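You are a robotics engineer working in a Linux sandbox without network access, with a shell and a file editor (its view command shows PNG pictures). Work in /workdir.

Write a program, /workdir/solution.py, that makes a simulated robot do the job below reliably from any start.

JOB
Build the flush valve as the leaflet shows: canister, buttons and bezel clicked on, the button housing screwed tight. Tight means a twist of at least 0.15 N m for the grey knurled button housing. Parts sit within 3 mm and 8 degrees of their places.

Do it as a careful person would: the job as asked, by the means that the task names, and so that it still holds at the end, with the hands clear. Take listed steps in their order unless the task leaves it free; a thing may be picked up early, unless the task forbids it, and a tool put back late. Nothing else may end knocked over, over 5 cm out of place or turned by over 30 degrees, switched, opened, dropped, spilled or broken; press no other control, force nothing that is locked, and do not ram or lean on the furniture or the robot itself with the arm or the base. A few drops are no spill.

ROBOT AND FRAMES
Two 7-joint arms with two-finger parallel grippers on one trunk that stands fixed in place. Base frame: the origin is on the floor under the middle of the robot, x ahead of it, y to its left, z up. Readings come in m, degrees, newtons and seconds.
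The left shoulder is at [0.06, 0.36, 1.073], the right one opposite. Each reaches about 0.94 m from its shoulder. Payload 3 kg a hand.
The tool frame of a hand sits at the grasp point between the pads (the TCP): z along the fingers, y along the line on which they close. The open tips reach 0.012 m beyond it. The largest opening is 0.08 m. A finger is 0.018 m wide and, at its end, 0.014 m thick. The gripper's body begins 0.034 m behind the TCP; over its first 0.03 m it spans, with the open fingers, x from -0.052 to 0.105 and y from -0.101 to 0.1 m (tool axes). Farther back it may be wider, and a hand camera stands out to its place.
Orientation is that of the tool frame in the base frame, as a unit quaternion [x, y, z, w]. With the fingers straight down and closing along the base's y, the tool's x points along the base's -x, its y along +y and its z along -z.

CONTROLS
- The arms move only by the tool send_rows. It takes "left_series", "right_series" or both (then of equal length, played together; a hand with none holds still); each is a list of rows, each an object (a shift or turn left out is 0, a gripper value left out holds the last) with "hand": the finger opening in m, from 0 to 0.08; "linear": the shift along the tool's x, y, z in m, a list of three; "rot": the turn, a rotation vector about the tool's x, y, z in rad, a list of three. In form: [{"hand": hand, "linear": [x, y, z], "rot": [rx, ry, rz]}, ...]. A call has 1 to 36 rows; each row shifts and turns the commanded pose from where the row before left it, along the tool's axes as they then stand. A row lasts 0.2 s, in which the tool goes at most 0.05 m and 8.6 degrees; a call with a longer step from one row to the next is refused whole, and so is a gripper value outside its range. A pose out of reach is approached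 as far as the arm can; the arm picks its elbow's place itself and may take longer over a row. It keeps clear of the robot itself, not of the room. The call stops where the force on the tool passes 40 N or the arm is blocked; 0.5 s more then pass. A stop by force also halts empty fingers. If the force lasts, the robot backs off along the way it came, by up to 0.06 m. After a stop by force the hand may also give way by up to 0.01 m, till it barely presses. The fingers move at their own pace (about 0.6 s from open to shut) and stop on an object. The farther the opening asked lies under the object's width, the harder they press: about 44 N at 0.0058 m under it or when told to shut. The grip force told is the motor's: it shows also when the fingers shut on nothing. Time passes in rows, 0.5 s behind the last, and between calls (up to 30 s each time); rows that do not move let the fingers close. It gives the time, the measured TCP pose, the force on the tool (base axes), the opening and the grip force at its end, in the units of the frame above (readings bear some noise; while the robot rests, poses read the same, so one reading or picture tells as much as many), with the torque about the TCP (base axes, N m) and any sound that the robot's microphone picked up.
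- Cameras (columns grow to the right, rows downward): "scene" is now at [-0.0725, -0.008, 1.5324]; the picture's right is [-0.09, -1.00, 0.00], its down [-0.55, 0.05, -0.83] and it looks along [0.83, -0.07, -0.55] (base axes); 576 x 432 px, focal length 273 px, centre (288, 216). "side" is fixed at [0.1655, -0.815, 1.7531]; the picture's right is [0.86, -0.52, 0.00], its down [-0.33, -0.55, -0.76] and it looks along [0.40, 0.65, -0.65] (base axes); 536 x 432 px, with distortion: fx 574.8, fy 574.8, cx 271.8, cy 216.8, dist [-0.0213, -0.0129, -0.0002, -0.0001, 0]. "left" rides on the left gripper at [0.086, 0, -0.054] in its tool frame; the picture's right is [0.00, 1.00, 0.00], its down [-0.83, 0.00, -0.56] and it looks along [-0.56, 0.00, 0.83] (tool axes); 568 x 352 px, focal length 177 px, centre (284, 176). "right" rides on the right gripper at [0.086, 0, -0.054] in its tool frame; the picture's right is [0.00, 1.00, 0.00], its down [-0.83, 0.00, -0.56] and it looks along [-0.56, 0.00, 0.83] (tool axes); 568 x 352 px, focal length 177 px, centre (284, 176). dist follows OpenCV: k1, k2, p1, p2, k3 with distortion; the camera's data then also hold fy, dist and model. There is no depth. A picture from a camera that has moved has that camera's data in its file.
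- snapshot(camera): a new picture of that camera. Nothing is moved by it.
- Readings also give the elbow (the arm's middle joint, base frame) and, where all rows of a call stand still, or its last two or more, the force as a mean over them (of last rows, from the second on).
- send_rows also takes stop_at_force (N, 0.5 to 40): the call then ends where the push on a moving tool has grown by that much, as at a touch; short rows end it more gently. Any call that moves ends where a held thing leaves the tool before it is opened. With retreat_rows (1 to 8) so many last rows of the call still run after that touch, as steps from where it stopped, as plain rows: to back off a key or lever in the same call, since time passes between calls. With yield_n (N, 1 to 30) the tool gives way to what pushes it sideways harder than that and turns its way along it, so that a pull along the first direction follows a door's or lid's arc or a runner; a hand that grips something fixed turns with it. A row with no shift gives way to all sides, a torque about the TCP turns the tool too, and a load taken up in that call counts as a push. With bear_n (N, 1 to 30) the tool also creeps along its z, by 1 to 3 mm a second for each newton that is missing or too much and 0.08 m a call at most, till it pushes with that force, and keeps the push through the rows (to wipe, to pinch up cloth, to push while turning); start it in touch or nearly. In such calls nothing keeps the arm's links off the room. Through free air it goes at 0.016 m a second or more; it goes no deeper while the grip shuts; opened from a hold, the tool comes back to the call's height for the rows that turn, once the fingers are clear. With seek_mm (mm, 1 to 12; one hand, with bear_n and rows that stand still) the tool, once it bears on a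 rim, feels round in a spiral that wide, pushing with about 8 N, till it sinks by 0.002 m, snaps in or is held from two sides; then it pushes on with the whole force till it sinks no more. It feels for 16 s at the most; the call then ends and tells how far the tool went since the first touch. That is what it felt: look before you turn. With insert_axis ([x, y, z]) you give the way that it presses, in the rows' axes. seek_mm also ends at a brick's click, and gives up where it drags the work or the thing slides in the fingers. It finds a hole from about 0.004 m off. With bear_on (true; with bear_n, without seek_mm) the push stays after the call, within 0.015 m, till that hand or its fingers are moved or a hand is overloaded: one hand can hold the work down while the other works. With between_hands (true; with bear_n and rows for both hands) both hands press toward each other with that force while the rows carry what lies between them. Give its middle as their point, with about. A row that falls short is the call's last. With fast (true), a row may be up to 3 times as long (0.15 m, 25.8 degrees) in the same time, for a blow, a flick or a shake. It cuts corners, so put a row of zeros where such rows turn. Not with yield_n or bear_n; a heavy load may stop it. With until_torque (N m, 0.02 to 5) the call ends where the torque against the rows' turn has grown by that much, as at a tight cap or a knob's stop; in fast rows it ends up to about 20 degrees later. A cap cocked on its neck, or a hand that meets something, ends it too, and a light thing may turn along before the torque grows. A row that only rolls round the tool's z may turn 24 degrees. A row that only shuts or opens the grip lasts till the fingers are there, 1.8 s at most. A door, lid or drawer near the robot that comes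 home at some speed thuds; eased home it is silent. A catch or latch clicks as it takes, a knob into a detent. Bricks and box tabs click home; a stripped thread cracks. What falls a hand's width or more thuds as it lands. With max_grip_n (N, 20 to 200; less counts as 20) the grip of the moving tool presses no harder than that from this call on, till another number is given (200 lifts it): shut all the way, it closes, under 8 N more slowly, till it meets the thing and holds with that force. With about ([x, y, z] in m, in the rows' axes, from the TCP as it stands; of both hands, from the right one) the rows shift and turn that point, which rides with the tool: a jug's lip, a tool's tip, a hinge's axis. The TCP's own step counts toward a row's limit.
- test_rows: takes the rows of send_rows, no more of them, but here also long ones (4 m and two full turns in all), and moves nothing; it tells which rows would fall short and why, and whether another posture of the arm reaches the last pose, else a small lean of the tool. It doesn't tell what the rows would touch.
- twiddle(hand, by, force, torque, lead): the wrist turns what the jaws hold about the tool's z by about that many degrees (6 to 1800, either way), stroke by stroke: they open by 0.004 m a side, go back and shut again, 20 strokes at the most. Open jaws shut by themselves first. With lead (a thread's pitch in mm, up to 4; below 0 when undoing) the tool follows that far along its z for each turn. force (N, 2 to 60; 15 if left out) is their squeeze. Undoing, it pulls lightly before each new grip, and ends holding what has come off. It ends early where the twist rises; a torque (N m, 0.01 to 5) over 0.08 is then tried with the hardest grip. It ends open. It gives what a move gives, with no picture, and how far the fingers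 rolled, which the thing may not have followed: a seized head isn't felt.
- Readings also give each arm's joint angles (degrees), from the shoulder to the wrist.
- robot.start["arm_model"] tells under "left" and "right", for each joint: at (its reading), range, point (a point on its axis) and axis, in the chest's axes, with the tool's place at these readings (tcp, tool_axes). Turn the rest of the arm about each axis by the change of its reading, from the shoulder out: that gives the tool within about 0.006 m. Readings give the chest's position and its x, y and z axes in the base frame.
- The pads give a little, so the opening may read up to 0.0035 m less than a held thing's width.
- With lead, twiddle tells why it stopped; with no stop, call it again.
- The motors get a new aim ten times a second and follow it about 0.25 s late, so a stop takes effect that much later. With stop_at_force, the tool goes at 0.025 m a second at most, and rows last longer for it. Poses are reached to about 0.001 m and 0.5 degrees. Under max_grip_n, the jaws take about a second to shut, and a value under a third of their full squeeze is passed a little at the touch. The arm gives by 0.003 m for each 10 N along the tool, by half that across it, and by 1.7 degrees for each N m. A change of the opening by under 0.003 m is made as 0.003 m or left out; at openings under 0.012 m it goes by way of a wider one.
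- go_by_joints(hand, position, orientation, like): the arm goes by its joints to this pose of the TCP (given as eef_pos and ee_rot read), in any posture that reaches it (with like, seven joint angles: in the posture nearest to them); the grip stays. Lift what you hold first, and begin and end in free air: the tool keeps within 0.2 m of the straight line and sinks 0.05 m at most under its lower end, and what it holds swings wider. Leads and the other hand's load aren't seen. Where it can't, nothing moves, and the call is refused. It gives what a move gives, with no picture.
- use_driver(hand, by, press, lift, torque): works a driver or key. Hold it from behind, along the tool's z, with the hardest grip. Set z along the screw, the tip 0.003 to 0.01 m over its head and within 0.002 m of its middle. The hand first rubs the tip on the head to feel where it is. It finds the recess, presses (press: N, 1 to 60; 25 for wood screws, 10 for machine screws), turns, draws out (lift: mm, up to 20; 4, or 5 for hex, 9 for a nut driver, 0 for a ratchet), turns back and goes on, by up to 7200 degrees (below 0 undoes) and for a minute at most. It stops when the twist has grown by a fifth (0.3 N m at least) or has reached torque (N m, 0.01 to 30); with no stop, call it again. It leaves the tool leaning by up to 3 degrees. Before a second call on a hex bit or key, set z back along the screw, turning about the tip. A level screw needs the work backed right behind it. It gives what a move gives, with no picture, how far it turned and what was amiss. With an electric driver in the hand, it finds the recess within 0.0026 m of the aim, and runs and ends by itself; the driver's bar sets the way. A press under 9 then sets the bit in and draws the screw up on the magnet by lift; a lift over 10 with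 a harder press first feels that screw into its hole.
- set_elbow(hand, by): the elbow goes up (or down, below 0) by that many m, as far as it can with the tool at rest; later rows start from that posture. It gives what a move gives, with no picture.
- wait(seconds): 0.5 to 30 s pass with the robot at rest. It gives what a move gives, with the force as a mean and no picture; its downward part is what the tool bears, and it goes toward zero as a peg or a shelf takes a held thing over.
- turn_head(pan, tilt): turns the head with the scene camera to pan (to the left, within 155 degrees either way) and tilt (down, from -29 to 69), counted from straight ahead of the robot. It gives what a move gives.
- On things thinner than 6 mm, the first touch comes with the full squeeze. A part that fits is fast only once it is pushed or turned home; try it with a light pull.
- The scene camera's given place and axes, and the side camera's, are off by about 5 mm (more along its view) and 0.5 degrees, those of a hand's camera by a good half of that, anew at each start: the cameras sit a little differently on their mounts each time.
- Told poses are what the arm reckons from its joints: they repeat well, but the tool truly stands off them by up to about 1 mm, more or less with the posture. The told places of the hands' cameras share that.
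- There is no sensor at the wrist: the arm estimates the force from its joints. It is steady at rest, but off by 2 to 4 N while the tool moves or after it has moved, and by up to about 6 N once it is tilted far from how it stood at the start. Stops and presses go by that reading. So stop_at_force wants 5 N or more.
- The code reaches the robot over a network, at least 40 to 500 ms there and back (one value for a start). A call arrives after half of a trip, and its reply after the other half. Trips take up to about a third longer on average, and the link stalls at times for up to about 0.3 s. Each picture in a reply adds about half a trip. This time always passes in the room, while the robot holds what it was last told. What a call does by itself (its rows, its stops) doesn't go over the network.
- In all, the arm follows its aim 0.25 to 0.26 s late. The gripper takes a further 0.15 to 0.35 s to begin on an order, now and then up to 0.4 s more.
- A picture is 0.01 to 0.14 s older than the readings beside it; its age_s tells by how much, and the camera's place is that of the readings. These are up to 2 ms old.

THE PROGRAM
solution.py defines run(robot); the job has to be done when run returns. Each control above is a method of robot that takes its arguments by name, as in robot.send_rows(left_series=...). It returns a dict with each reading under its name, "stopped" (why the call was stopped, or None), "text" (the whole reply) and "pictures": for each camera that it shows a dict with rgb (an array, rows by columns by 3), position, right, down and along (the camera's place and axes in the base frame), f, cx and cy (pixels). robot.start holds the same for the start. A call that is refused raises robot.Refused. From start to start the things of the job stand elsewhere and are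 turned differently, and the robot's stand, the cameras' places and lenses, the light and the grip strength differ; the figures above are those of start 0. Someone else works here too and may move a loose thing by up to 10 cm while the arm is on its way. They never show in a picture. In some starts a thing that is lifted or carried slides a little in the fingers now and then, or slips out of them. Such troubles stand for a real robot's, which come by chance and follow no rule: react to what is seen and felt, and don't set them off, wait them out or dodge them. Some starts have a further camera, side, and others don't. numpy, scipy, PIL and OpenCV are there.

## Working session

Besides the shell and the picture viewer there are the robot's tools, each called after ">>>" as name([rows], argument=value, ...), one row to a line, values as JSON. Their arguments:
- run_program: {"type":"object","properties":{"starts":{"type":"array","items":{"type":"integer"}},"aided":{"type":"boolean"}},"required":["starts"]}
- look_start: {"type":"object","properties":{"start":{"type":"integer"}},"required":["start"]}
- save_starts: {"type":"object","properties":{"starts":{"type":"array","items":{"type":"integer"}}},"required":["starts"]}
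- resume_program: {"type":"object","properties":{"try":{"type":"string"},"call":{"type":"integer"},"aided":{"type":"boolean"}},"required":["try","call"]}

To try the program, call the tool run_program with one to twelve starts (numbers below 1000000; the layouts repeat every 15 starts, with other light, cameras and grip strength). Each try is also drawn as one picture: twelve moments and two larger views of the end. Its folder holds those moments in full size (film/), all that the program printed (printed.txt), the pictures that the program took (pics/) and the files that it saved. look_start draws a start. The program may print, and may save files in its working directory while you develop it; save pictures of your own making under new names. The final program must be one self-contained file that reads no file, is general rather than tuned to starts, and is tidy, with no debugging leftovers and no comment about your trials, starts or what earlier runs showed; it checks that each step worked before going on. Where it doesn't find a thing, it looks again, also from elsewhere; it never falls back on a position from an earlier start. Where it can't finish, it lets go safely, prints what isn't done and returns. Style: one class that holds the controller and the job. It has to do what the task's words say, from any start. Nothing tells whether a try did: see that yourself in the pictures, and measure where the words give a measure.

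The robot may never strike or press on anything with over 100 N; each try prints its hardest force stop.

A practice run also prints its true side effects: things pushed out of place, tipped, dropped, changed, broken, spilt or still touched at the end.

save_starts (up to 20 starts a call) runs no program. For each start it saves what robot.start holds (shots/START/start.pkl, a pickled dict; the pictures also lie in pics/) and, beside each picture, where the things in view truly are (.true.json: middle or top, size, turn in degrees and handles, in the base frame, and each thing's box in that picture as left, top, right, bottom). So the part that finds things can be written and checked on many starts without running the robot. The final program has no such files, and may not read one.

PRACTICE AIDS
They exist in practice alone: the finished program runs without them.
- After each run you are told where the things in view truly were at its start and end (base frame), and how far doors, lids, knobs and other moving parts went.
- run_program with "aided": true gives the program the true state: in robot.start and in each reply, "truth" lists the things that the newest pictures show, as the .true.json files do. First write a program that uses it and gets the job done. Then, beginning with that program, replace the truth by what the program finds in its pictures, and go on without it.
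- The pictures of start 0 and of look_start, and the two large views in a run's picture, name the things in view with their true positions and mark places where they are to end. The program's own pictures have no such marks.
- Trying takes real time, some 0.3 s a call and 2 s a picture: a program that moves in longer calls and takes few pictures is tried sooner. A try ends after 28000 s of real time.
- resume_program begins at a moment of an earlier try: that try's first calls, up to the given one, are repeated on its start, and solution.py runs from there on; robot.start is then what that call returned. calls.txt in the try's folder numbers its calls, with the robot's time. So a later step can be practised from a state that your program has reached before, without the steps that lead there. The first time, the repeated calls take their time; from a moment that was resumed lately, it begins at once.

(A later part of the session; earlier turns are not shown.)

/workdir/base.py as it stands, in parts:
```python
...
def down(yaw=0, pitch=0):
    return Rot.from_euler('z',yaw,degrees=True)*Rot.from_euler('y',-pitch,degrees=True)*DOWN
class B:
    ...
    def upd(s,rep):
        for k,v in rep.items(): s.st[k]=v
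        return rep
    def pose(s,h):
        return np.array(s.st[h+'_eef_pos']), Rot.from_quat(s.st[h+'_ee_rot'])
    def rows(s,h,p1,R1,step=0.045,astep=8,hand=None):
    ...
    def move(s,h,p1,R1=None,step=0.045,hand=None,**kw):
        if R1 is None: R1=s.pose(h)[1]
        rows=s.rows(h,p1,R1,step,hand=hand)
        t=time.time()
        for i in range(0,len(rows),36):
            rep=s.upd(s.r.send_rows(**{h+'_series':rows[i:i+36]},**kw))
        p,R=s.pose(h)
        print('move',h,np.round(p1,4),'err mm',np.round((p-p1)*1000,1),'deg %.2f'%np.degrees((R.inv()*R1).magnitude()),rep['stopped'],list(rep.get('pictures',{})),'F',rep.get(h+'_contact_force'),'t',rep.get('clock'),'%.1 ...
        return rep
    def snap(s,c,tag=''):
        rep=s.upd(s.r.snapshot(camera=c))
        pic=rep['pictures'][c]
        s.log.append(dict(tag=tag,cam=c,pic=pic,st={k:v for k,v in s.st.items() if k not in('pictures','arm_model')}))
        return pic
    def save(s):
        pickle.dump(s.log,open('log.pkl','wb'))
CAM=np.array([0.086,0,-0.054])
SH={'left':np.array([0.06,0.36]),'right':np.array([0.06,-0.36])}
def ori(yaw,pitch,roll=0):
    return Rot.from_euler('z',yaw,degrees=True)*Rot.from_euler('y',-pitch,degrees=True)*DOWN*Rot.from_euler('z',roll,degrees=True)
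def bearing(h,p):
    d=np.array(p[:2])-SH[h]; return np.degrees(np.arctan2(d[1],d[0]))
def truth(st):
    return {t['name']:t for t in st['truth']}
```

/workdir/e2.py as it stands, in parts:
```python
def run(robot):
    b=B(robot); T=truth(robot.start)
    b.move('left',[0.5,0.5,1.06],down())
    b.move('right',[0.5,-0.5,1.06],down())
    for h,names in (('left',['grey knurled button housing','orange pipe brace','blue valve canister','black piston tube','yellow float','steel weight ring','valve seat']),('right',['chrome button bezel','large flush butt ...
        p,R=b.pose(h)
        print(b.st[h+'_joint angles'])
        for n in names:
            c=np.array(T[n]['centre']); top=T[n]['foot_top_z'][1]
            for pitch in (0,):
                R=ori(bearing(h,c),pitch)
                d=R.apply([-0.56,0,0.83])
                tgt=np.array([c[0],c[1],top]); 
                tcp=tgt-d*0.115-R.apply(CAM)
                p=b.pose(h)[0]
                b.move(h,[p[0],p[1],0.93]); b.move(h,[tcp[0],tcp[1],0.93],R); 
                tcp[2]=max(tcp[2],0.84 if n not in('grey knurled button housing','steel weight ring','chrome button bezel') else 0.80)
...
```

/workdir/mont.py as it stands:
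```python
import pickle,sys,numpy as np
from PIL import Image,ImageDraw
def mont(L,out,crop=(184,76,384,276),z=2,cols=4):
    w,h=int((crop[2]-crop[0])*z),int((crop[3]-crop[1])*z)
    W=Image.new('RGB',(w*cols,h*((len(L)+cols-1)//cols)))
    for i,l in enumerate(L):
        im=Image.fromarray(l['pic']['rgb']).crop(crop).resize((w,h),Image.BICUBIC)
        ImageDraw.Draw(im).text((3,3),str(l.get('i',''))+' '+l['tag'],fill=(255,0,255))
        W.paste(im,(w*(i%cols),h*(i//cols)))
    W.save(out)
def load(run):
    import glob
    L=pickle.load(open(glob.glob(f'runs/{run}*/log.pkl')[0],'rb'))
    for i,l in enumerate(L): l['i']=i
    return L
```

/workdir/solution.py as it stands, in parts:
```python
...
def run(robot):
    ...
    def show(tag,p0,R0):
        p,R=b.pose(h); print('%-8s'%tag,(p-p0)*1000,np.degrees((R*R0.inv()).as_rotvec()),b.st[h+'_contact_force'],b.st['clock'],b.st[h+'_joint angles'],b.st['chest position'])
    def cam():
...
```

```bash
cd /workdir; cat > meas.py <<'E'
"""Offline measuring tool: joint edge fit of dimensions, poses and camera mount."""
import numpy as np, cv2
from scipy.spatial.transform import Rotation as Rot
from scipy.optimize import least_squares
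from PIL import Image
NOM=np.array([[0,1,0],[-0.8274,0,-0.5616],[-0.5616,0,0.8274]]).T
NOM=Rot.from_matrix(NOM).as_matrix(); CAM=np.array([0.086,0,-0.054])
def campose(l,m,mode):
    p=l['pic']; h=l['cam']
    if mode=='told':
        R=Rot.from_matrix(np.array([p['right'],p['down'],p['along']]).T).as_matrix(); c=np.array(p['position']); Rt=R@NOM.T
    else:
        Rt=Rot.from_matrix(np.array([p['right'],p['down'],p['along']]).T).as_matrix()@NOM.T; c=np.array(l['st'][h+'_eef_pos'])+Rt@CAM
    return Rt@Rot.from_rotvec(np.radians(m[3:6])).as_matrix()@NOM, c+Rt@(np.array(m[:3])/1000)
def proj(P,R,c,l,df=0):
    X=(P-c)@R; p=l['pic']
    return X[:,:2]/X[:,2:]*(p['f']+df)+[p['cx']-.5,p['cy']-.5]
def edges(sol,c,n=48):
    """sol: list of (kind,x,y,r,z0,z1,flags) mm; c camera in part frame"""
    P=[];T=[];a=np.arange(n)*2*np.pi/n+0.01; ca,sa=np.cos(a),np.sin(a)
    for k,x,y,r,z0,z1,fl in sol:
        for z,f in((z0,'b'),(z1,'t')):
            if f in fl:
                P.append(np.c_[x+r*ca,y+r*sa,z+0*a]);T.append(np.c_[-sa,ca,0*a])
        if 's' in fl:
            d=np.hypot(c[0]-x,c[1]-y); b=np.arctan2(c[1]-y,c[0]-x); w=np.arccos(min(1,r/d))
            for s in(-1,1):
                zz=z0+(z1-z0)*(np.arange(10)+.5)/10
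                P.append(np.c_[x+r*np.cos(b+s*w)+0*zz,y+r*np.sin(b+s*w)+0*zz,zz]);T.append(np.tile([0,0,1.],(10,1)))
    return np.vstack(P),np.vstack(T)
def hidden(sol,P,c):
    D=c-P; D/=np.linalg.norm(D,axis=1)[:,None]
    s=np.r_[np.arange(0.6,10,0.6),np.arange(10,130,1.5)]
    Q=P[:,None]+D[:,None]*s[None,:,None]
    ins=np.zeros(Q.shape[:2],bool)
    for k,x,y,r,z0,z1,fl in sol:
        rr=np.hypot(Q[...,0]-x,Q[...,1]-y)
        if k>0: ins|=(rr<r-.15)&(Q[...,2]>z0)&(Q[...,2]<z1-.05)
    for k,x,y,r,z0,z1,fl in sol:
        rr=np.hypot(Q[...,0]-x,Q[...,1]-y)
        if k<0: ins&=~((rr<r+.15)&(Q[...,2]>z0-.1)&(Q[...,2]<z1+.1))
    return ins.any(1)
def place(ps):
    return Rot.from_euler('z',ps[3],degrees=True).as_matrix(),np.array(ps[:3])
def search(img,uv,nn,w):
    s=np.arange(-w-1,w+1.01,0.25); tt=np.c_[-nn[:,1],nn[:,0]]
    pr=0
    for o in(-1,0,1):
        Q=(uv[:,None]+nn[:,None]*s[None,:,None]+o*tt[:,None]).astype(np.float32)
        pr=pr+cv2.remap(img,Q[...,0],Q[...,1],cv2.INTER_CUBIC)/3
    g=np.linalg.norm(pr[:,4:]-pr[:,:-4],axis=2); s=s[2:-2]
    pk=(g[:,1:-1]>=g[:,:-2])&(g[:,1:-1]>g[:,2:])
    sc=g[:,1:-1]*pk*np.exp(-.5*(s[1:-1]/w)**2*2); j=sc.argmax(1)+1; i=np.arange(len(j))
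    a,b,c=g[i,j-1],g[i,j],g[i,j+1]
    return s[j]+.25*.5*(a-c)/np.minimum(a-2*b+c,-1e-6), b*pk[i,j-1]
def fit(obs,val,free,models,mode='told',ws=(6,4,3,2,1.5,1.5),draw=None,prior={}):
    """obs: (log entry, part name). val: dict of all parameters"""
    def get(v,l,n):
        R,c=campose(l,[v[l['cam'][0]+k] for k in('tx','ty','tz','rx','ry','rz')],mode)
        Rp,t=place([v[n+'.x'],v[n+'.y'],v[n+'.z'],v[n+'.a']])
        return R,c,Rp,t,models[n.split('#')[0]](v),(c*1000-t)@Rp
    for w in ws:
        M=[]
        for l,n in obs:
            if 'img' not in l: l['img']=cv2.GaussianBlur(l['pic']['rgb'].astype(np.float32),(0,0),.6)
            R,c,Rp,t,sol,cl=get(val,l,n); P,T=edges(sol,cl)
            uv=proj((P@Rp.T+t)/1000,R,c,l,val['df']); u2=proj(((P+.1*T)@Rp.T+t)/1000,R,c,l,val['df'])-uv
            nn=np.c_[u2[:,1],-u2[:,0]]/np.linalg.norm(u2,axis=1)[:,None]
            ok=~hidden(sol,P,cl)&(uv[:,0]>4)&(uv[:,0]<563)&(uv[:,1]>4)&(uv[:,1]<310)&~((uv[:,1]>222)&(abs(uv[:,0]-284)>58))
            d,g=search(l['img'],uv,nn,w); ok&=g>4
            M.append((ok,(uv+nn*d[:,None])[ok],nn[ok],np.minimum(g[ok]/20,1)))
        def res(x):
            v=dict(val); v.update(zip(free,x)); out=[]
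            for (l,n),(ok,q,nn,wt) in zip(obs,M):
                R,c,Rp,t,sol,cl=get(v,l,n); P,T=edges(sol,cl)
                out.append(((proj((P[ok]@Rp.T+t)/1000,R,c,l,v['df'])-q)*nn).sum(1)*wt)
            return np.concatenate(out+[0.1*(x-x0)]+[[(v[k]-m)/s for k,(m,s) in prior.items()]])
        x0=np.array([val[k] for k in free],float)
        r=least_squares(res,x0,loss='cauchy',f_scale=max(.25,w/6),max_nfev=6,diff_step=None)
        val.update(zip(free,r.x))
    print('median |res| %.3f px'%np.median(abs(r.fun)),len(r.fun))
    if draw:
        tiles=[]
        for (l,n),(ok,q,nn,wt) in zip(obs,M):
            R,c,Rp,t,sol,cl=get(val,l,n); P,T=edges(sol,cl); vis=~hidden(sol,P,cl)
            uv=proj((P[vis]@Rp.T+t)/1000,R,c,l,val['df']); mid=(uv.max(0)+uv.min(0))/2; S=320; z=S/((uv.max(0)-uv.min(0)).max()+16)
            A=np.array([[z,0,S/2-z*mid[0]],[0,z,S/2-z*mid[1]]])
            im=cv2.warpAffine(l['pic']['rgb'],A,(S,S),flags=cv2.INTER_CUBIC)
            for u in uv: cv2.circle(im,tuple(np.round((u*z+A[:,2])*8).astype(int)),8,(255,0,255),-1,cv2.LINE_AA,3)
            cv2.putText(im,'%d %s'%(l['i'],n),(2,12),0,.45,(0,255,0)); tiles.append(im)
        while len(tiles)%5: tiles.append(tiles[0]*0)
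        Image.fromarray(np.vstack([np.hstack(tiles[i:i+5]) for i in range(0,len(tiles),5)])).save(draw)
    return val
DIM=dict(df=0,se_R=47,se_h0=4,se_h1=10,se_r=26.5,se_h2=35,se_pr=6.5,se_ph=85,se_d=58,se_sr=19,se_si=15.5,se_sh=50,
 fl_R=21.5,fl_r=11.5,fl_h=32,ri_R=18,ri_r=11.5,ri_h=10,ca_R=29,ca_h=92,ca_n=15.5,ca_r=11.5,ca_H=112,
 tu_R=22.5,tu_h=4,tu_r=10.5,tu_i=7,tu_H=104,br_R=22.5,br_d=29,br_a=16.5,br_b=16,br_h=10,
 ho_R=27.5,ho_h=22,ho_r=25,ho_H=40,ho_x1=-10,ho_x2=13,ho_r1=7,ho_r2=5.5,be_R=27.5,be_H=33,be_x1=-10,be_x2=13,be_r1=12.5,be_r2=9,
 lb_R=12,lb_d=4.5,sb_R=8.5,sb_d=3.2,b_H=18,wa_R=22.5,wa_r=7.2,wa_h=6,rb_R=6.5,rg_R=5,r_H=30,pi_R=15,pi_r=12.5,pi_H=125)
MODELS=dict(
 seat=lambda v:[(1,0,0,v['se_R'],v['se_h0'],v['se_h1'],'t'),(1,0,0,v['se_r'],v['se_h1'],v['se_h2'],'ts'),(1,0,0,v['se_pr'],v['se_h2'],v['se_ph'],'ts'),(1,v['se_d'],0,v['se_sr'],0,v['se_sh'],'ts'),(-1,v['se_d'],0,v['se_si'],10,v['se_sh'],'t')],
 float=lambda v:[(1,0,0,v['fl_R'],0,v['fl_h'],'tsb'),(-1,0,0,v['fl_r'],0,v['fl_h'],'t')],
 ring=lambda v:[(1,0,0,v['ri_R'],0,v['ri_h'],'t'),(-1,0,0,v['ri_r'],0,v['ri_h'],'t')],
 can=lambda v:[(1,0,0,v['ca_R'],0,v['ca_h'],'tsb'),(1,0,0,v['ca_n'],v['ca_h'],v['ca_H'],'ts'),(-1,0,0,v['ca_r'],0,v['ca_H'],'t')],
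 tube=lambda v:[(1,0,0,v['tu_R'],0,v['tu_h'],'tb'),(1,0,0,v['tu_r'],v['tu_h'],v['tu_H'],'ts')],
 brace=lambda v:[(1,0,0,60,0,v['br_h'],''),(-1,-v['br_d'],0,v['br_a'],0,v['br_h'],'t'),(-1,v['br_d'],0,v['br_b'],0,v['br_h'],'t')],
 housing=lambda v:[(1,0,0,v['ho_R'],0,v['ho_h'],'bs'),(1,0,0,v['ho_r'],v['ho_h'],v['ho_H'],'ts'),(-1,v['ho_x1'],0,v['ho_r1'],20,v['ho_H'],'t'),(-1,v['ho_x2'],0,v['ho_r2'],20,v['ho_H'],'t')],
 bezel=lambda v:[(1,0,0,v['be_R'],0,v['be_H'],'ts'),(-1,v['be_x1'],0,v['be_r1'],20,v['be_H'],'t'),(-1,v['be_x2'],0,v['be_r2'],20,v['be_H'],'t')],
 lbut=lambda v:[(1,0,0,v['lb_R'],8,v['b_H']-1,'t'),(1,0,0,v['lb_d'],v['b_H']-1,v['b_H'],'t')],
 sbut=lambda v:[(1,0,0,v['sb_R'],8,v['b_H']-1,'t'),(1,0,0,v['sb_d'],v['b_H']-1,v['b_H'],'t')],
 washer=lambda v:[(1,0,0,v['wa_R'],0,v['wa_h'],'tb')],
 brod=lambda v:[(1,0,0,v['rb_R'],12,v['r_H'],'ts')],grod=lambda v:[(1,0,0,v['rg_R'],12,v['r_H'],'ts')],
 pipe=lambda v:[(1,0,0,v['pi_R'],0,v['pi_H'],'tsb'),(-1,0,0,v['pi_r'],0,v['pi_H'],'t')])
NAMES={'valve seat':'seat','red seal washer':'washer','black piston tube':'tube','yellow float':'float','steel weight ring':'ring','white overflow pipe':'pipe','orange pipe brace':'brace','blue push rod':'brod','green push rod':'grod','blue valve canister':'can','grey knurled button housing':'housing','large flush button':'lbut','small flush button':'sbut','chrome button bezel':'bezel'}
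def init(L):
    val=dict(DIM)
    for h in 'lr':
        for k in('tx','ty','tz','rx','ry','rz'): val[h+k]=0
    for l in L:
        for t in l['st']['truth']:
            if t['name'] in NAMES:
                n=NAMES[t['name']]; c=np.array(t['centre'])*1000; a=np.radians(t['yaw'])
                if n=='seat': c[:2]-=15*np.array([np.cos(a),np.sin(a)])
                val.update({n+'.x':c[0],n+'.y':c[1],n+'.z':t['foot_top_z'][0]*1000,n+'.a':t['yaw']})
    return val
E
cat > e4.py <<'E'
def run(robot):
    b=B(robot); T=truth(robot.start)
    b.move('left',[0.5,0.5,1.06],down())
    b.move('right',[0.5,-0.5,1.06],down())
    for h,names in (('left',['grey knurled button housing','orange pipe brace','blue valve canister','black piston tube','yellow float','steel weight ring','valve seat']),('right',['valve seat','chrome button bezel','large flush button','small flush button','red seal washer','blue push rod','white overflow pipe'])):
        for pitch,roll in ((15,0),(0,90),(20,180)):
            p=b.pose(h)[0]
            b.move(h,[p[0],p[1],1.0]); b.move(h,[0.6,SH[h][1]*.8,1.03],ori(0,0,roll))
            b.snap(h,'over'); T.update(truth(b.st))
            for n in names:
                c=np.array(T[n]['centre']); top=T[n]['foot_top_z'][1]
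                if roll==90 and np.linalg.norm(c[:2]-SH[h])>0.78: continue
                R=ori(bearing(h,c),pitch,roll)
                z=top+0.03
                if n in('red seal washer','blue push rod','small flush button'): z=0.85
                if n in('black piston tube','blue valve canister'): z=0.88
                if n in('yellow float','large flush button'): z=0.83
                off=0.03 if roll==0 else 0
                tcp=np.array([c[0],c[1],z])+R.apply([off,0,0])*[1,1,0]
                p=b.pose(h)[0]
                b.move(h,[p[0],p[1],0.92]); b.move(h,[tcp[0],tcp[1],0.92],R); b.move(h,tcp,R); b.upd(robot.wait(seconds=0.5)); b.snap(h,n)
        p=b.pose(h)[0]
        b.move(h,[p[0],p[1],1.0]); b.move(h,[0.55,SH[h][1]*1.3,1.03],ori(0,0,180))
    b.save()
E
sed -i "s/^        print('move'/        if rep['stopped'] or np.linalg.norm(p-p1)>0.003: print('move'/" base.py
cat base.py e4.py > solution.py
```

```text
(no output)
```

>>> run_program(starts=[4], aided=true)

```text
start 4: the program ran to its end; ended at 201 s after 209 calls; force stops 1, the hardest at 40 N; side effects: none; picture: runs/005_start4/film.png
truly, at the start (base frame, m): valve seat middle [0.721, -0.014, 0.782], turned -102.0 degrees; red seal washer middle [0.837, -0.17, 0.761], turned -82.0 degrees; black piston tube middle [0.836, 0.088, 0.792], turned -70.0 degrees; yellow float middle [0.706, 0.166, 0.756], turned -118.0 degrees; steel weight ring middle [0.601, 0.076, 0.745], turned -98.0 degrees; white overflow pipe middle [0.857, -0.309, 0.81], turned -82.0 degrees; orange pipe brace middle [0.722, 0.295, 0.745], turned -85.0 degrees; blue push rod middle [0.845, -0.224, 0.763], turned -82.0 degrees; green push rod middle [0.851, -0.264, 0.763], turned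 -82.0 degrees; blue valve canister middle [0.823, 0.274, 0.796], turned -73.0 degrees; grey knurled button housing middle [0.616, 0.282, 0.76], turned -108.0 degrees; large flush button middle [0.586, -0.122, 0.749], turned -54.0 degrees; small flush button middle [0.815, -0.107, 0.749], turned -57.0 degrees; chrome button bezel middle [0.614, -0.26, 0.756], turned -110.0 degrees
truly, at the end (base frame, m): valve seat middle [0.721, -0.014, 0.782], turned -102.0 degrees; red seal washer middle [0.837, -0.17, 0.761], turned -82.0 degrees; black piston tube middle [0.836, 0.088, 0.792], turned -70.0 degrees; yellow float middle [0.706, 0.166, 0.756], turned -118.0 degrees; steel weight ring middle [0.601, 0.076, 0.745], turned -98.0 degrees; white overflow pipe middle [0.857, -0.309, 0.81], turned -82.0 degrees; orange pipe brace middle [0.722, 0.295, 0.745], turned -85.0 degrees; blue valve canister middle [0.826, 0.273, 0.796], turned -73.0 degrees; grey knurled button housing middle [0.616, 0.282, 0.76], turned -108.0 degrees; large flush button middle [0.586, -0.122, 0.749], turned -54.0 degrees; small flush button middle [0.815, -0.107, 0.749], turned -57.0 degrees; chrome button bezel middle [0.614, -0.26, 0.756], turned -110.0 degrees
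move left [0.722 0.295 0.78 ] err mm [ 0.9 -0.7 36.2] deg 0.64 stopped in row 4 (left hand): the force on the tool passed its limit at 40 N (the readings are from after the stop); the commanded pose is now the measured one [] F [-0.9, -0.9, 1.8] t 51.4 1.7
move right [ 0.6   -0.288  1.03 ] err mm [-2.3 36.  -6.9] deg 25.65 None [] F [-1.0, 1.3, 1.7] t 173.3 3.4
move right [ 0.721 -0.014  0.92 ] err mm [-1.245e+02 -2.396e+02 -2.000e-01] deg 20.03 None [] F [-0.2, -0.2, 0.5] t 175.5 0.7
move right [ 0.721 -0.014  0.855] err mm [-120.7 -233.2   62.9] deg 18.99 None [] F [-0.2, 0.4, 1.1] t 176.2 0.8
move right [ 0.614 -0.26   0.92 ] err mm [-14.   12.8   0. ] deg 25.20 None [] F [0.6, 0.8, 0.8] t 178.8 0.7
move right [ 0.614 -0.26   0.803] err mm [-14.4  12.4 115. ] deg 24.48 None [] F [0.5, 0.8, 1.1] t 179.6 0.7
move right [ 0.586 -0.122  0.92 ] err mm [  13.9 -124.1    0. ] deg 18.57 None [] F [-0.2, 0.9, 0.4] t 182.2 0.7
move right [ 0.586 -0.122  0.83 ] err mm [  12.2 -117.9   84.2] deg 17.40 None [] F [-0.2, 0.5, 0.3] t 183.7 1.3
move right [ 0.815 -0.107  0.92 ] err mm [-2.144e+02 -1.316e+02 -2.000e-01] deg 19.25 None [] F [-0.3, 0.6, 1.4] t 186.4 0.5
move right [ 0.815 -0.107  0.85 ] err mm [-213.5 -131.3   69.5] deg 19.25 None [] F [-0.5, 0.4, 1.5] t 187.1 0.6
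move right [ 0.837 -0.17   0.92 ] err mm [-234.5  -67.1   -0.6] deg 21.47 None [] F [-0.3, 0.1, 0.4] t 189.8 0.7
move right [ 0.837 -0.17   0.85 ] err mm [-233.4  -67.2   69.5] deg 21.47 None [] F [-0.7, -0.3, 0.8] t 190.5 0.7
move right [ 0.845 -0.224  0.92 ] err mm [-240.3  -12.2   -0.5] deg 24.45 None [] F [-0.9, 0.0, 0.9] t 193.1 0.7
move right [ 0.845 -0.224  0.85 ] err mm [-239.2  -12.5   69.7] deg 24.45 None [] F [-0.4, 0.6, 0.8] t 193.9 0.7
move right [ 0.857 -0.309  0.92 ] err mm [-248.4   73.6   -0.3] deg 29.14 None [] F [-1.0, 0.5, 1.5] t 196.5 0.9
move right [ 0.857 -0.309  0.903] err mm [-246.5   73.4   15.7] deg 28.92 None [] F [-1.1, 0.2, 2.1] t 197.3 0.9
```

```bash
cd /workdir; cat > m1.py <<'E'
from meas import *; from mont import load
import sys
L=load('005'); val=init(L)
obs=[]
for l in L:
    if l['tag'] in NAMES:
        n=NAMES[l['tag']]; tp=np.array(l['st'][l['cam']+'_eef_pos'])*1000
        if np.hypot(tp[0]-val[n+'.x'],tp[1]-val[n+'.y'])>60: continue
        if n=='can' and l['i']<9: continue
        obs.append((l,n))
        if n=='brod': obs.append((l,'grod'))
ms=[h+k for h in 'lr' for k in('tx','ty','tz')]
val=fit(obs,val,ms,MODELS,ws=(10,7,5))
print({k:round(val[k],2) for k in ms})
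ms+=[h+k for h in 'lr' for k in('rx','ry','rz')]
names=sorted({n for l,n in obs})
free=ms+[n+k for n in names for k in('.x','.y')]+[n+'.a' for n in('seat','brace','housing','bezel')]
free+=[k for k in DIM if k not in('df','se_h0','se_ph','fl_h','ri_h','ca_H','tu_H','br_R','br_h','ho_H','be_H','b_H','wa_r','wa_h','r_H','pi_H','tu_i')]
val=fit(obs,val,free,MODELS,ws=(5,4,3,2,1.5),draw='/tmp/a.png')
print({k:round(float(val[k]),2) for k in free})
import pickle; pickle.dump(val,open('val5.pkl','wb'))
E
time python3 m1.py
```

```text
median |res| 1.170 px 4706
{'ltx': np.float64(-4.85), 'lty': np.float64(4.58), 'ltz': np.float64(4.14), 'rtx': np.float64(2.93), 'rty': np.float64(0.59), 'rtz': np.float64(2.08)}
median |res| 0.194 px 4744
{'ltx': -3.02, 'lty': 2.74, 'ltz': 3.96, 'rtx': 1.86, 'rty': 0.86, 'rtz': 2.72, 'lrx': 0.07, 'lry': -0.28, 'lrz': -0.99, 'rrx': -0.11, 'rry': 0.33, 'rrz': -0.4, 'bezel.x': 612.95, 'bezel.y': -258.41, 'brace.x': 721.6, 'brace.y': 296.03, 'brod.x': 842.0, 'brod.y': -223.04, 'can.x': 825.53, 'can.y': 274.62, 'float.x': 705.12, 'float.y': 167.67, 'grod.x': 847.95, 'grod.y': -262.12, 'housing.x': 615.74, 'housing.y': 283.55, 'lbut.x': 584.62, 'lbut.y': -120.82, 'pipe.x': 856.11, 'pipe.y': -306.84, 'ring.x': 601.19, 'ring.y': 77.52, 'sbut.x': 813.42, 'sbut.y': -104.93, 'seat.x': 723.22, 'seat.y': 2.39, 'tube.x': 835.96, 'tube.y': 89.29, 'washer.x': 835.49, 'washer.y': -168.3, 'seat.a': -100.93, 'brace.a': -83.9, 'housing.a': -106.93, 'bezel.a': -109.98, 'se_R': 46.36, 'se_h1': 11.13, 'se_r': 30.88, 'se_h2': 35.48, 'se_pr': 6.02, 'se_d': 57.71, 'se_sr': 15.06, 'se_si': 15.06, 'se_sh': 50.62, 'fl_R': 22.31, 'fl_r': 13.44, 'ri_R': 18.61, 'ri_r': 13.37, 'ca_R': 28.63, 'ca_h': 84.67, 'ca_n': 16.38, 'ca_r': 12.72, 'tu_R': 23.3, 'tu_h': 3.27, 'tu_r': 11.09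, 'br_d': 28.95, 'br_a': 17.01, 'br_b': 17.0, 'ho_R': 27.27, 'ho_h': 21.82, 'ho_r': 23.96, 'ho_x1': -9.46, 'ho_x2': 13.55, 'ho_r1': 6.81, 'ho_r2': 5.26, 'be_R': 27.19, 'be_x1': -9.6, 'be_x2': 13.63, 'be_r1': 12.05, 'be_r2': 8.66, 'lb_R': 11.96, 'lb_d': 4.3, 'sb_R': 8.14, 'sb_d': 2.8, 'wa_R': 22.87, 'rb_R': 6.12, 'rg_R': 4.58, 'pi_R': 15.02, 'pi_r': 11.51}
real	0m23.291s
user	0m25.894s
sys	0m0.448s
```

View /tmp/a.png

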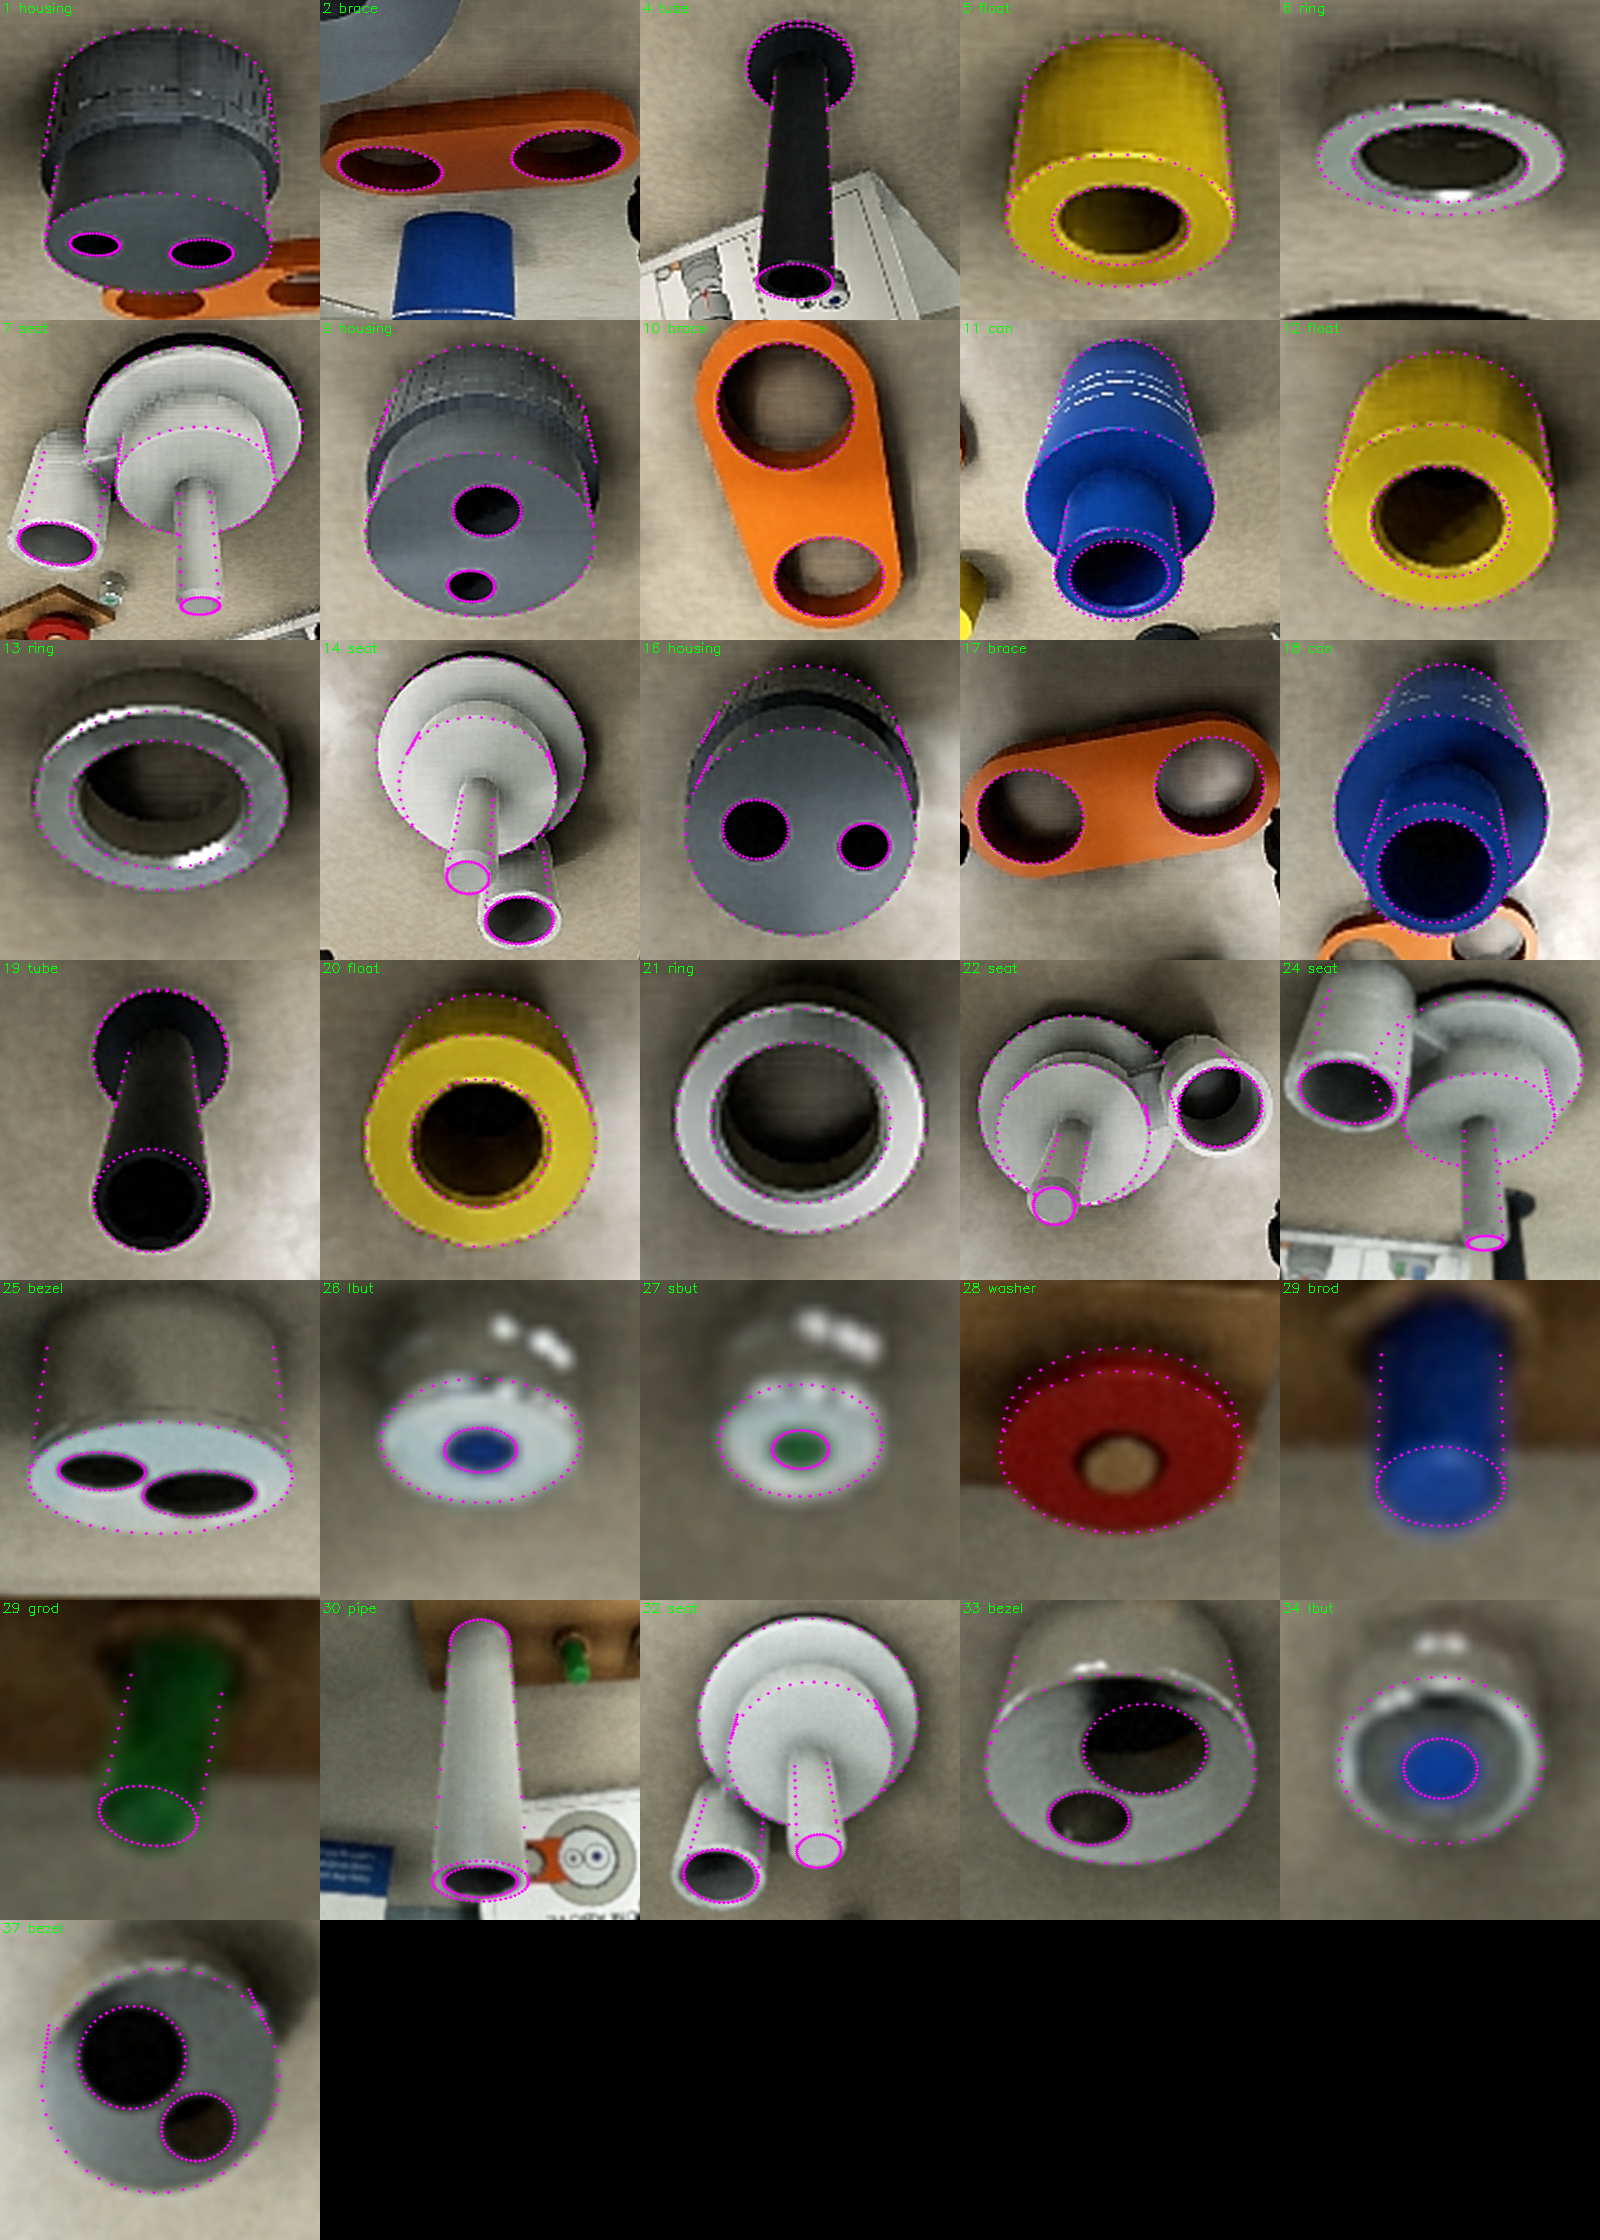

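```bash
cd /workdir; cat > m2.py <<'E'
from meas import *; from mont import load
import pickle
L=load('005'); v0=pickle.load(open('val5.pkl','rb')); v0['se_sr']=19
obs=[]
for l in L:
    if l['tag'] in NAMES:
        n=NAMES[l['tag']]; tp=np.array(l['st'][l['cam']+'_eef_pos'])*1000
        if np.hypot(tp[0]-v0[n+'.x'],tp[1]-v0[n+'.y'])>60: continue
        if n=='can' and l['i']<9: continue
        if l['cam']=='left': obs.append((l,n))
np.set_printoptions(precision=2,suppress=True,linewidth=170)
for l in L[::3]:
    a=campose(l,[0]*6,'told')[1]; b=campose(l,[0]*6,'tcp')[1]; print(l['cam'],l['st'][l['cam']+'_eef_pos'],(a-b)*1000)
ms=['l'+k for k in('tx','ty','tz','rx','ry','rz')]
names=sorted({n for l,n in obs})
free=ms+[n+k for n in names for k in('.x','.y','.z')]+[n+'.a' for n in('seat','brace','housing')]
free+=[k for k in DIM if k[:2] in('se','fl','ri','ca','tu','br','ho') and k not in('se_h0','se_ph','fl_h','ri_h','ca_H','tu_H','br_R','br_h','ho_H','tu_i')]
for mode,ex in (('told',[]),('tcp',[]),('told',['df'])):
    val=fit(obs,dict(v0),free+ex,MODELS,mode=mode,ws=(3,2,1.5))
    print(mode,{k:round(float(val[k]),2) for k in free+ex if k[-2:] not in('.x','.y')})
E
time python3 m2.py
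```

```text
left [0.5994, 0.2876, 1.0296] [ 0.35  0.62 -0.29]
left [0.7949, 0.2779, 0.8797] [ 0.11  0.43 -0.21]
left [0.5751, 0.0898, 0.7806] [ 0.33  0.57 -0.25]
left [0.6167, 0.2823, 0.8097] [ 0.32  0.7  -0.05]
left [0.7065, 0.1656, 0.8308] [0.32 0.88 0.04]
left [0.6006, 0.2887, 1.0305] [ 0.78  1.08 -0.29]
left [0.8263, 0.2727, 0.8801] [0.58 0.63 0.12]
left [0.6008, 0.0751, 0.7798] [ 0.4   0.82 -0.05]
right [0.6959, -0.0273, 0.8546] [-0.3   0.36 -0.32]
right [0.7877, -0.1176, 0.8509] [-0.4   0.9  -0.66]
right [0.8276, -0.3118, 0.9022] [-0.3   0.39 -0.67]
right [0.6127, -0.2603, 0.8029] [ 0.06  1.32 -0.39]
right [0.6003, -0.2475, 0.9179] [ 0.16  1.45 -0.51]
right [0.6015, -0.2382, 0.9195] [ 0.24  1.03 -0.45]
right [0.6105, -0.2355, 0.9187] [ 0.28  0.92 -0.58]
median |res| 0.166 px 3109
told {'ltx': -3.32, 'lty': 3.88, 'ltz': 5.01, 'lrx': 0.05, 'lry': -0.15, 'lrz': -0.34, 'brace.z': 738.73, 'can.z': 737.44, 'float.z': 738.16, 'housing.z': 738.88, 'ring.z': 738.75, 'seat.z': 738.49, 'tube.z': 738.13, 'seat.a': -101.97, 'brace.a': -84.52, 'housing.a': -107.57, 'se_R': 46.12, 'se_h1': 11.79, 'se_r': 30.78, 'se_h2': 35.63, 'se_pr': 6.05, 'se_d': 57.91, 'se_sr': 18.75, 'se_si': 15.02, 'se_sh': 50.96, 'fl_R': 22.37, 'fl_r': 12.69, 'ri_R': 18.61, 'ri_r': 13.35, 'ca_R': 28.81, 'ca_h': 85.38, 'ca_n': 16.54, 'ca_r': 12.28, 'tu_R': 23.33, 'tu_h': 3.51, 'tu_r': 11.26, 'br_d': 28.94, 'br_a': 17.01, 'br_b': 16.98, 'ho_R': 27.29, 'ho_h': 22.26, 'ho_r': 23.93, 'ho_x1': -9.43, 'ho_x2': 13.52, 'ho_r1': 6.81, 'ho_r2': 5.28}
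median |res| 0.186 px 3106
tcp {'ltx': -2.62, 'lty': 3.5, 'ltz': 4.17, 'lrx': 0.06, 'lry': -0.13, 'lrz': -0.52, 'brace.z': 739.1, 'can.z': 738.22, 'float.z': 738.51, 'housing.z': 739.05, 'ring.z': 739.11, 'seat.z': 738.86, 'tube.z': 738.09, 'seat.a': -101.84, 'brace.a': -84.33, 'housing.a': -107.46, 'se_R': 46.4, 'se_h1': 11.33, 'se_r': 31.05, 'se_h2': 35.12, 'se_pr': 6.08, 'se_d': 58.32, 'se_sr': 18.86, 'se_si': 15.14, 'se_sh': 50.64, 'fl_R': 22.45, 'fl_r': 12.72, 'ri_R': 18.71, 'ri_r': 13.44, 'ca_R': 28.96, 'ca_h': 85.1, 'ca_n': 16.6, 'ca_r': 12.31, 'tu_R': 23.54, 'tu_h': 3.14, 'tu_r': 11.47, 'br_d': 29.14, 'br_a': 17.13, 'br_b': 17.11, 'ho_R': 27.7, 'ho_h': 21.92, 'ho_r': 24.11, 'ho_x1': -9.5, 'ho_x2': 13.63, 'ho_r1': 6.84, 'ho_r2': 5.31}
median |res| 0.165 px 3108
told {'ltx': -4.11, 'lty': 3.88, 'ltz': 5.95, 'lrx': 0.04, 'lry': -0.11, 'lrz': -0.33, 'brace.z': 738.75, 'can.z': 737.43, 'float.z': 738.21, 'housing.z': 738.88, 'ring.z': 738.76, 'seat.z': 738.48, 'tube.z': 738.02, 'seat.a': -102.0, 'brace.a': -84.53, 'housing.a': -107.6, 'se_R': 46.16, 'se_h1': 11.92, 'se_r': 30.81, 'se_h2': 35.69, 'se_pr': 6.06, 'se_d': 57.97, 'se_sr': 18.76, 'se_si': 15.05, 'se_sh': 51.03, 'fl_R': 22.38, 'fl_r': 12.7, 'ri_R': 18.58, 'ri_r': 13.34, 'ca_R': 28.85, 'ca_h': 85.34, 'ca_n': 16.53, 'ca_r': 12.27, 'tu_R': 23.43, 'tu_h': 3.45, 'tu_r': 11.34, 'br_d': 28.92, 'br_a': 17.0, 'br_b': 16.98, 'ho_R': 27.28, 'ho_h': 23.51, 'ho_r': 23.9, 'ho_x1': -9.43, 'ho_x2': 13.5, 'ho_r1': 6.8, 'ho_r2': 5.28, 'df': -1.64}
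real	0m21.217s
user	0m24.822s
sys	0m0.377s
```

```bash
cd /workdir; ls -la --time-style=full-iso runs/005_start4 e4.py | cut -c20-; python3 -c "
from mont import *
L=load('005')
im=Image.fromarray(L[5]['pic']['rgb']).crop((60,190,510,352)).resize((1575,567),Image.BICUBIC)
import numpy as np
a=np.asarray(im).astype(float)/255
Image.fromarray((a**0.6*255).astype('uint8')).save('/tmp/a.png')"
```

```text
agent 1554 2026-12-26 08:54:42.998516319 +0000 e4.py



agent     4096 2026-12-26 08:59:12.358526164 +0000 .
agent     4096 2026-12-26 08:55:16.302517536 +0000 ..
agent     4153 1970-01-01 00:00:00.000000000 +0000 calls.txt
agent     4096 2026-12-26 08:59:12.282526161 +0000 film
agent  1467039 1970-01-01 00:00:00.000000000 +0000 film.png
agent 25938136 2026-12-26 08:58:50.394525361 +0000 log.pkl
agent     4096 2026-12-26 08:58:47.981957224 +0000 pics
agent     1964 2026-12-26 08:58:46.407192318 +0000 printed.txt
agent     3875 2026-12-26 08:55:16.308411461 +0000 solution.py
```

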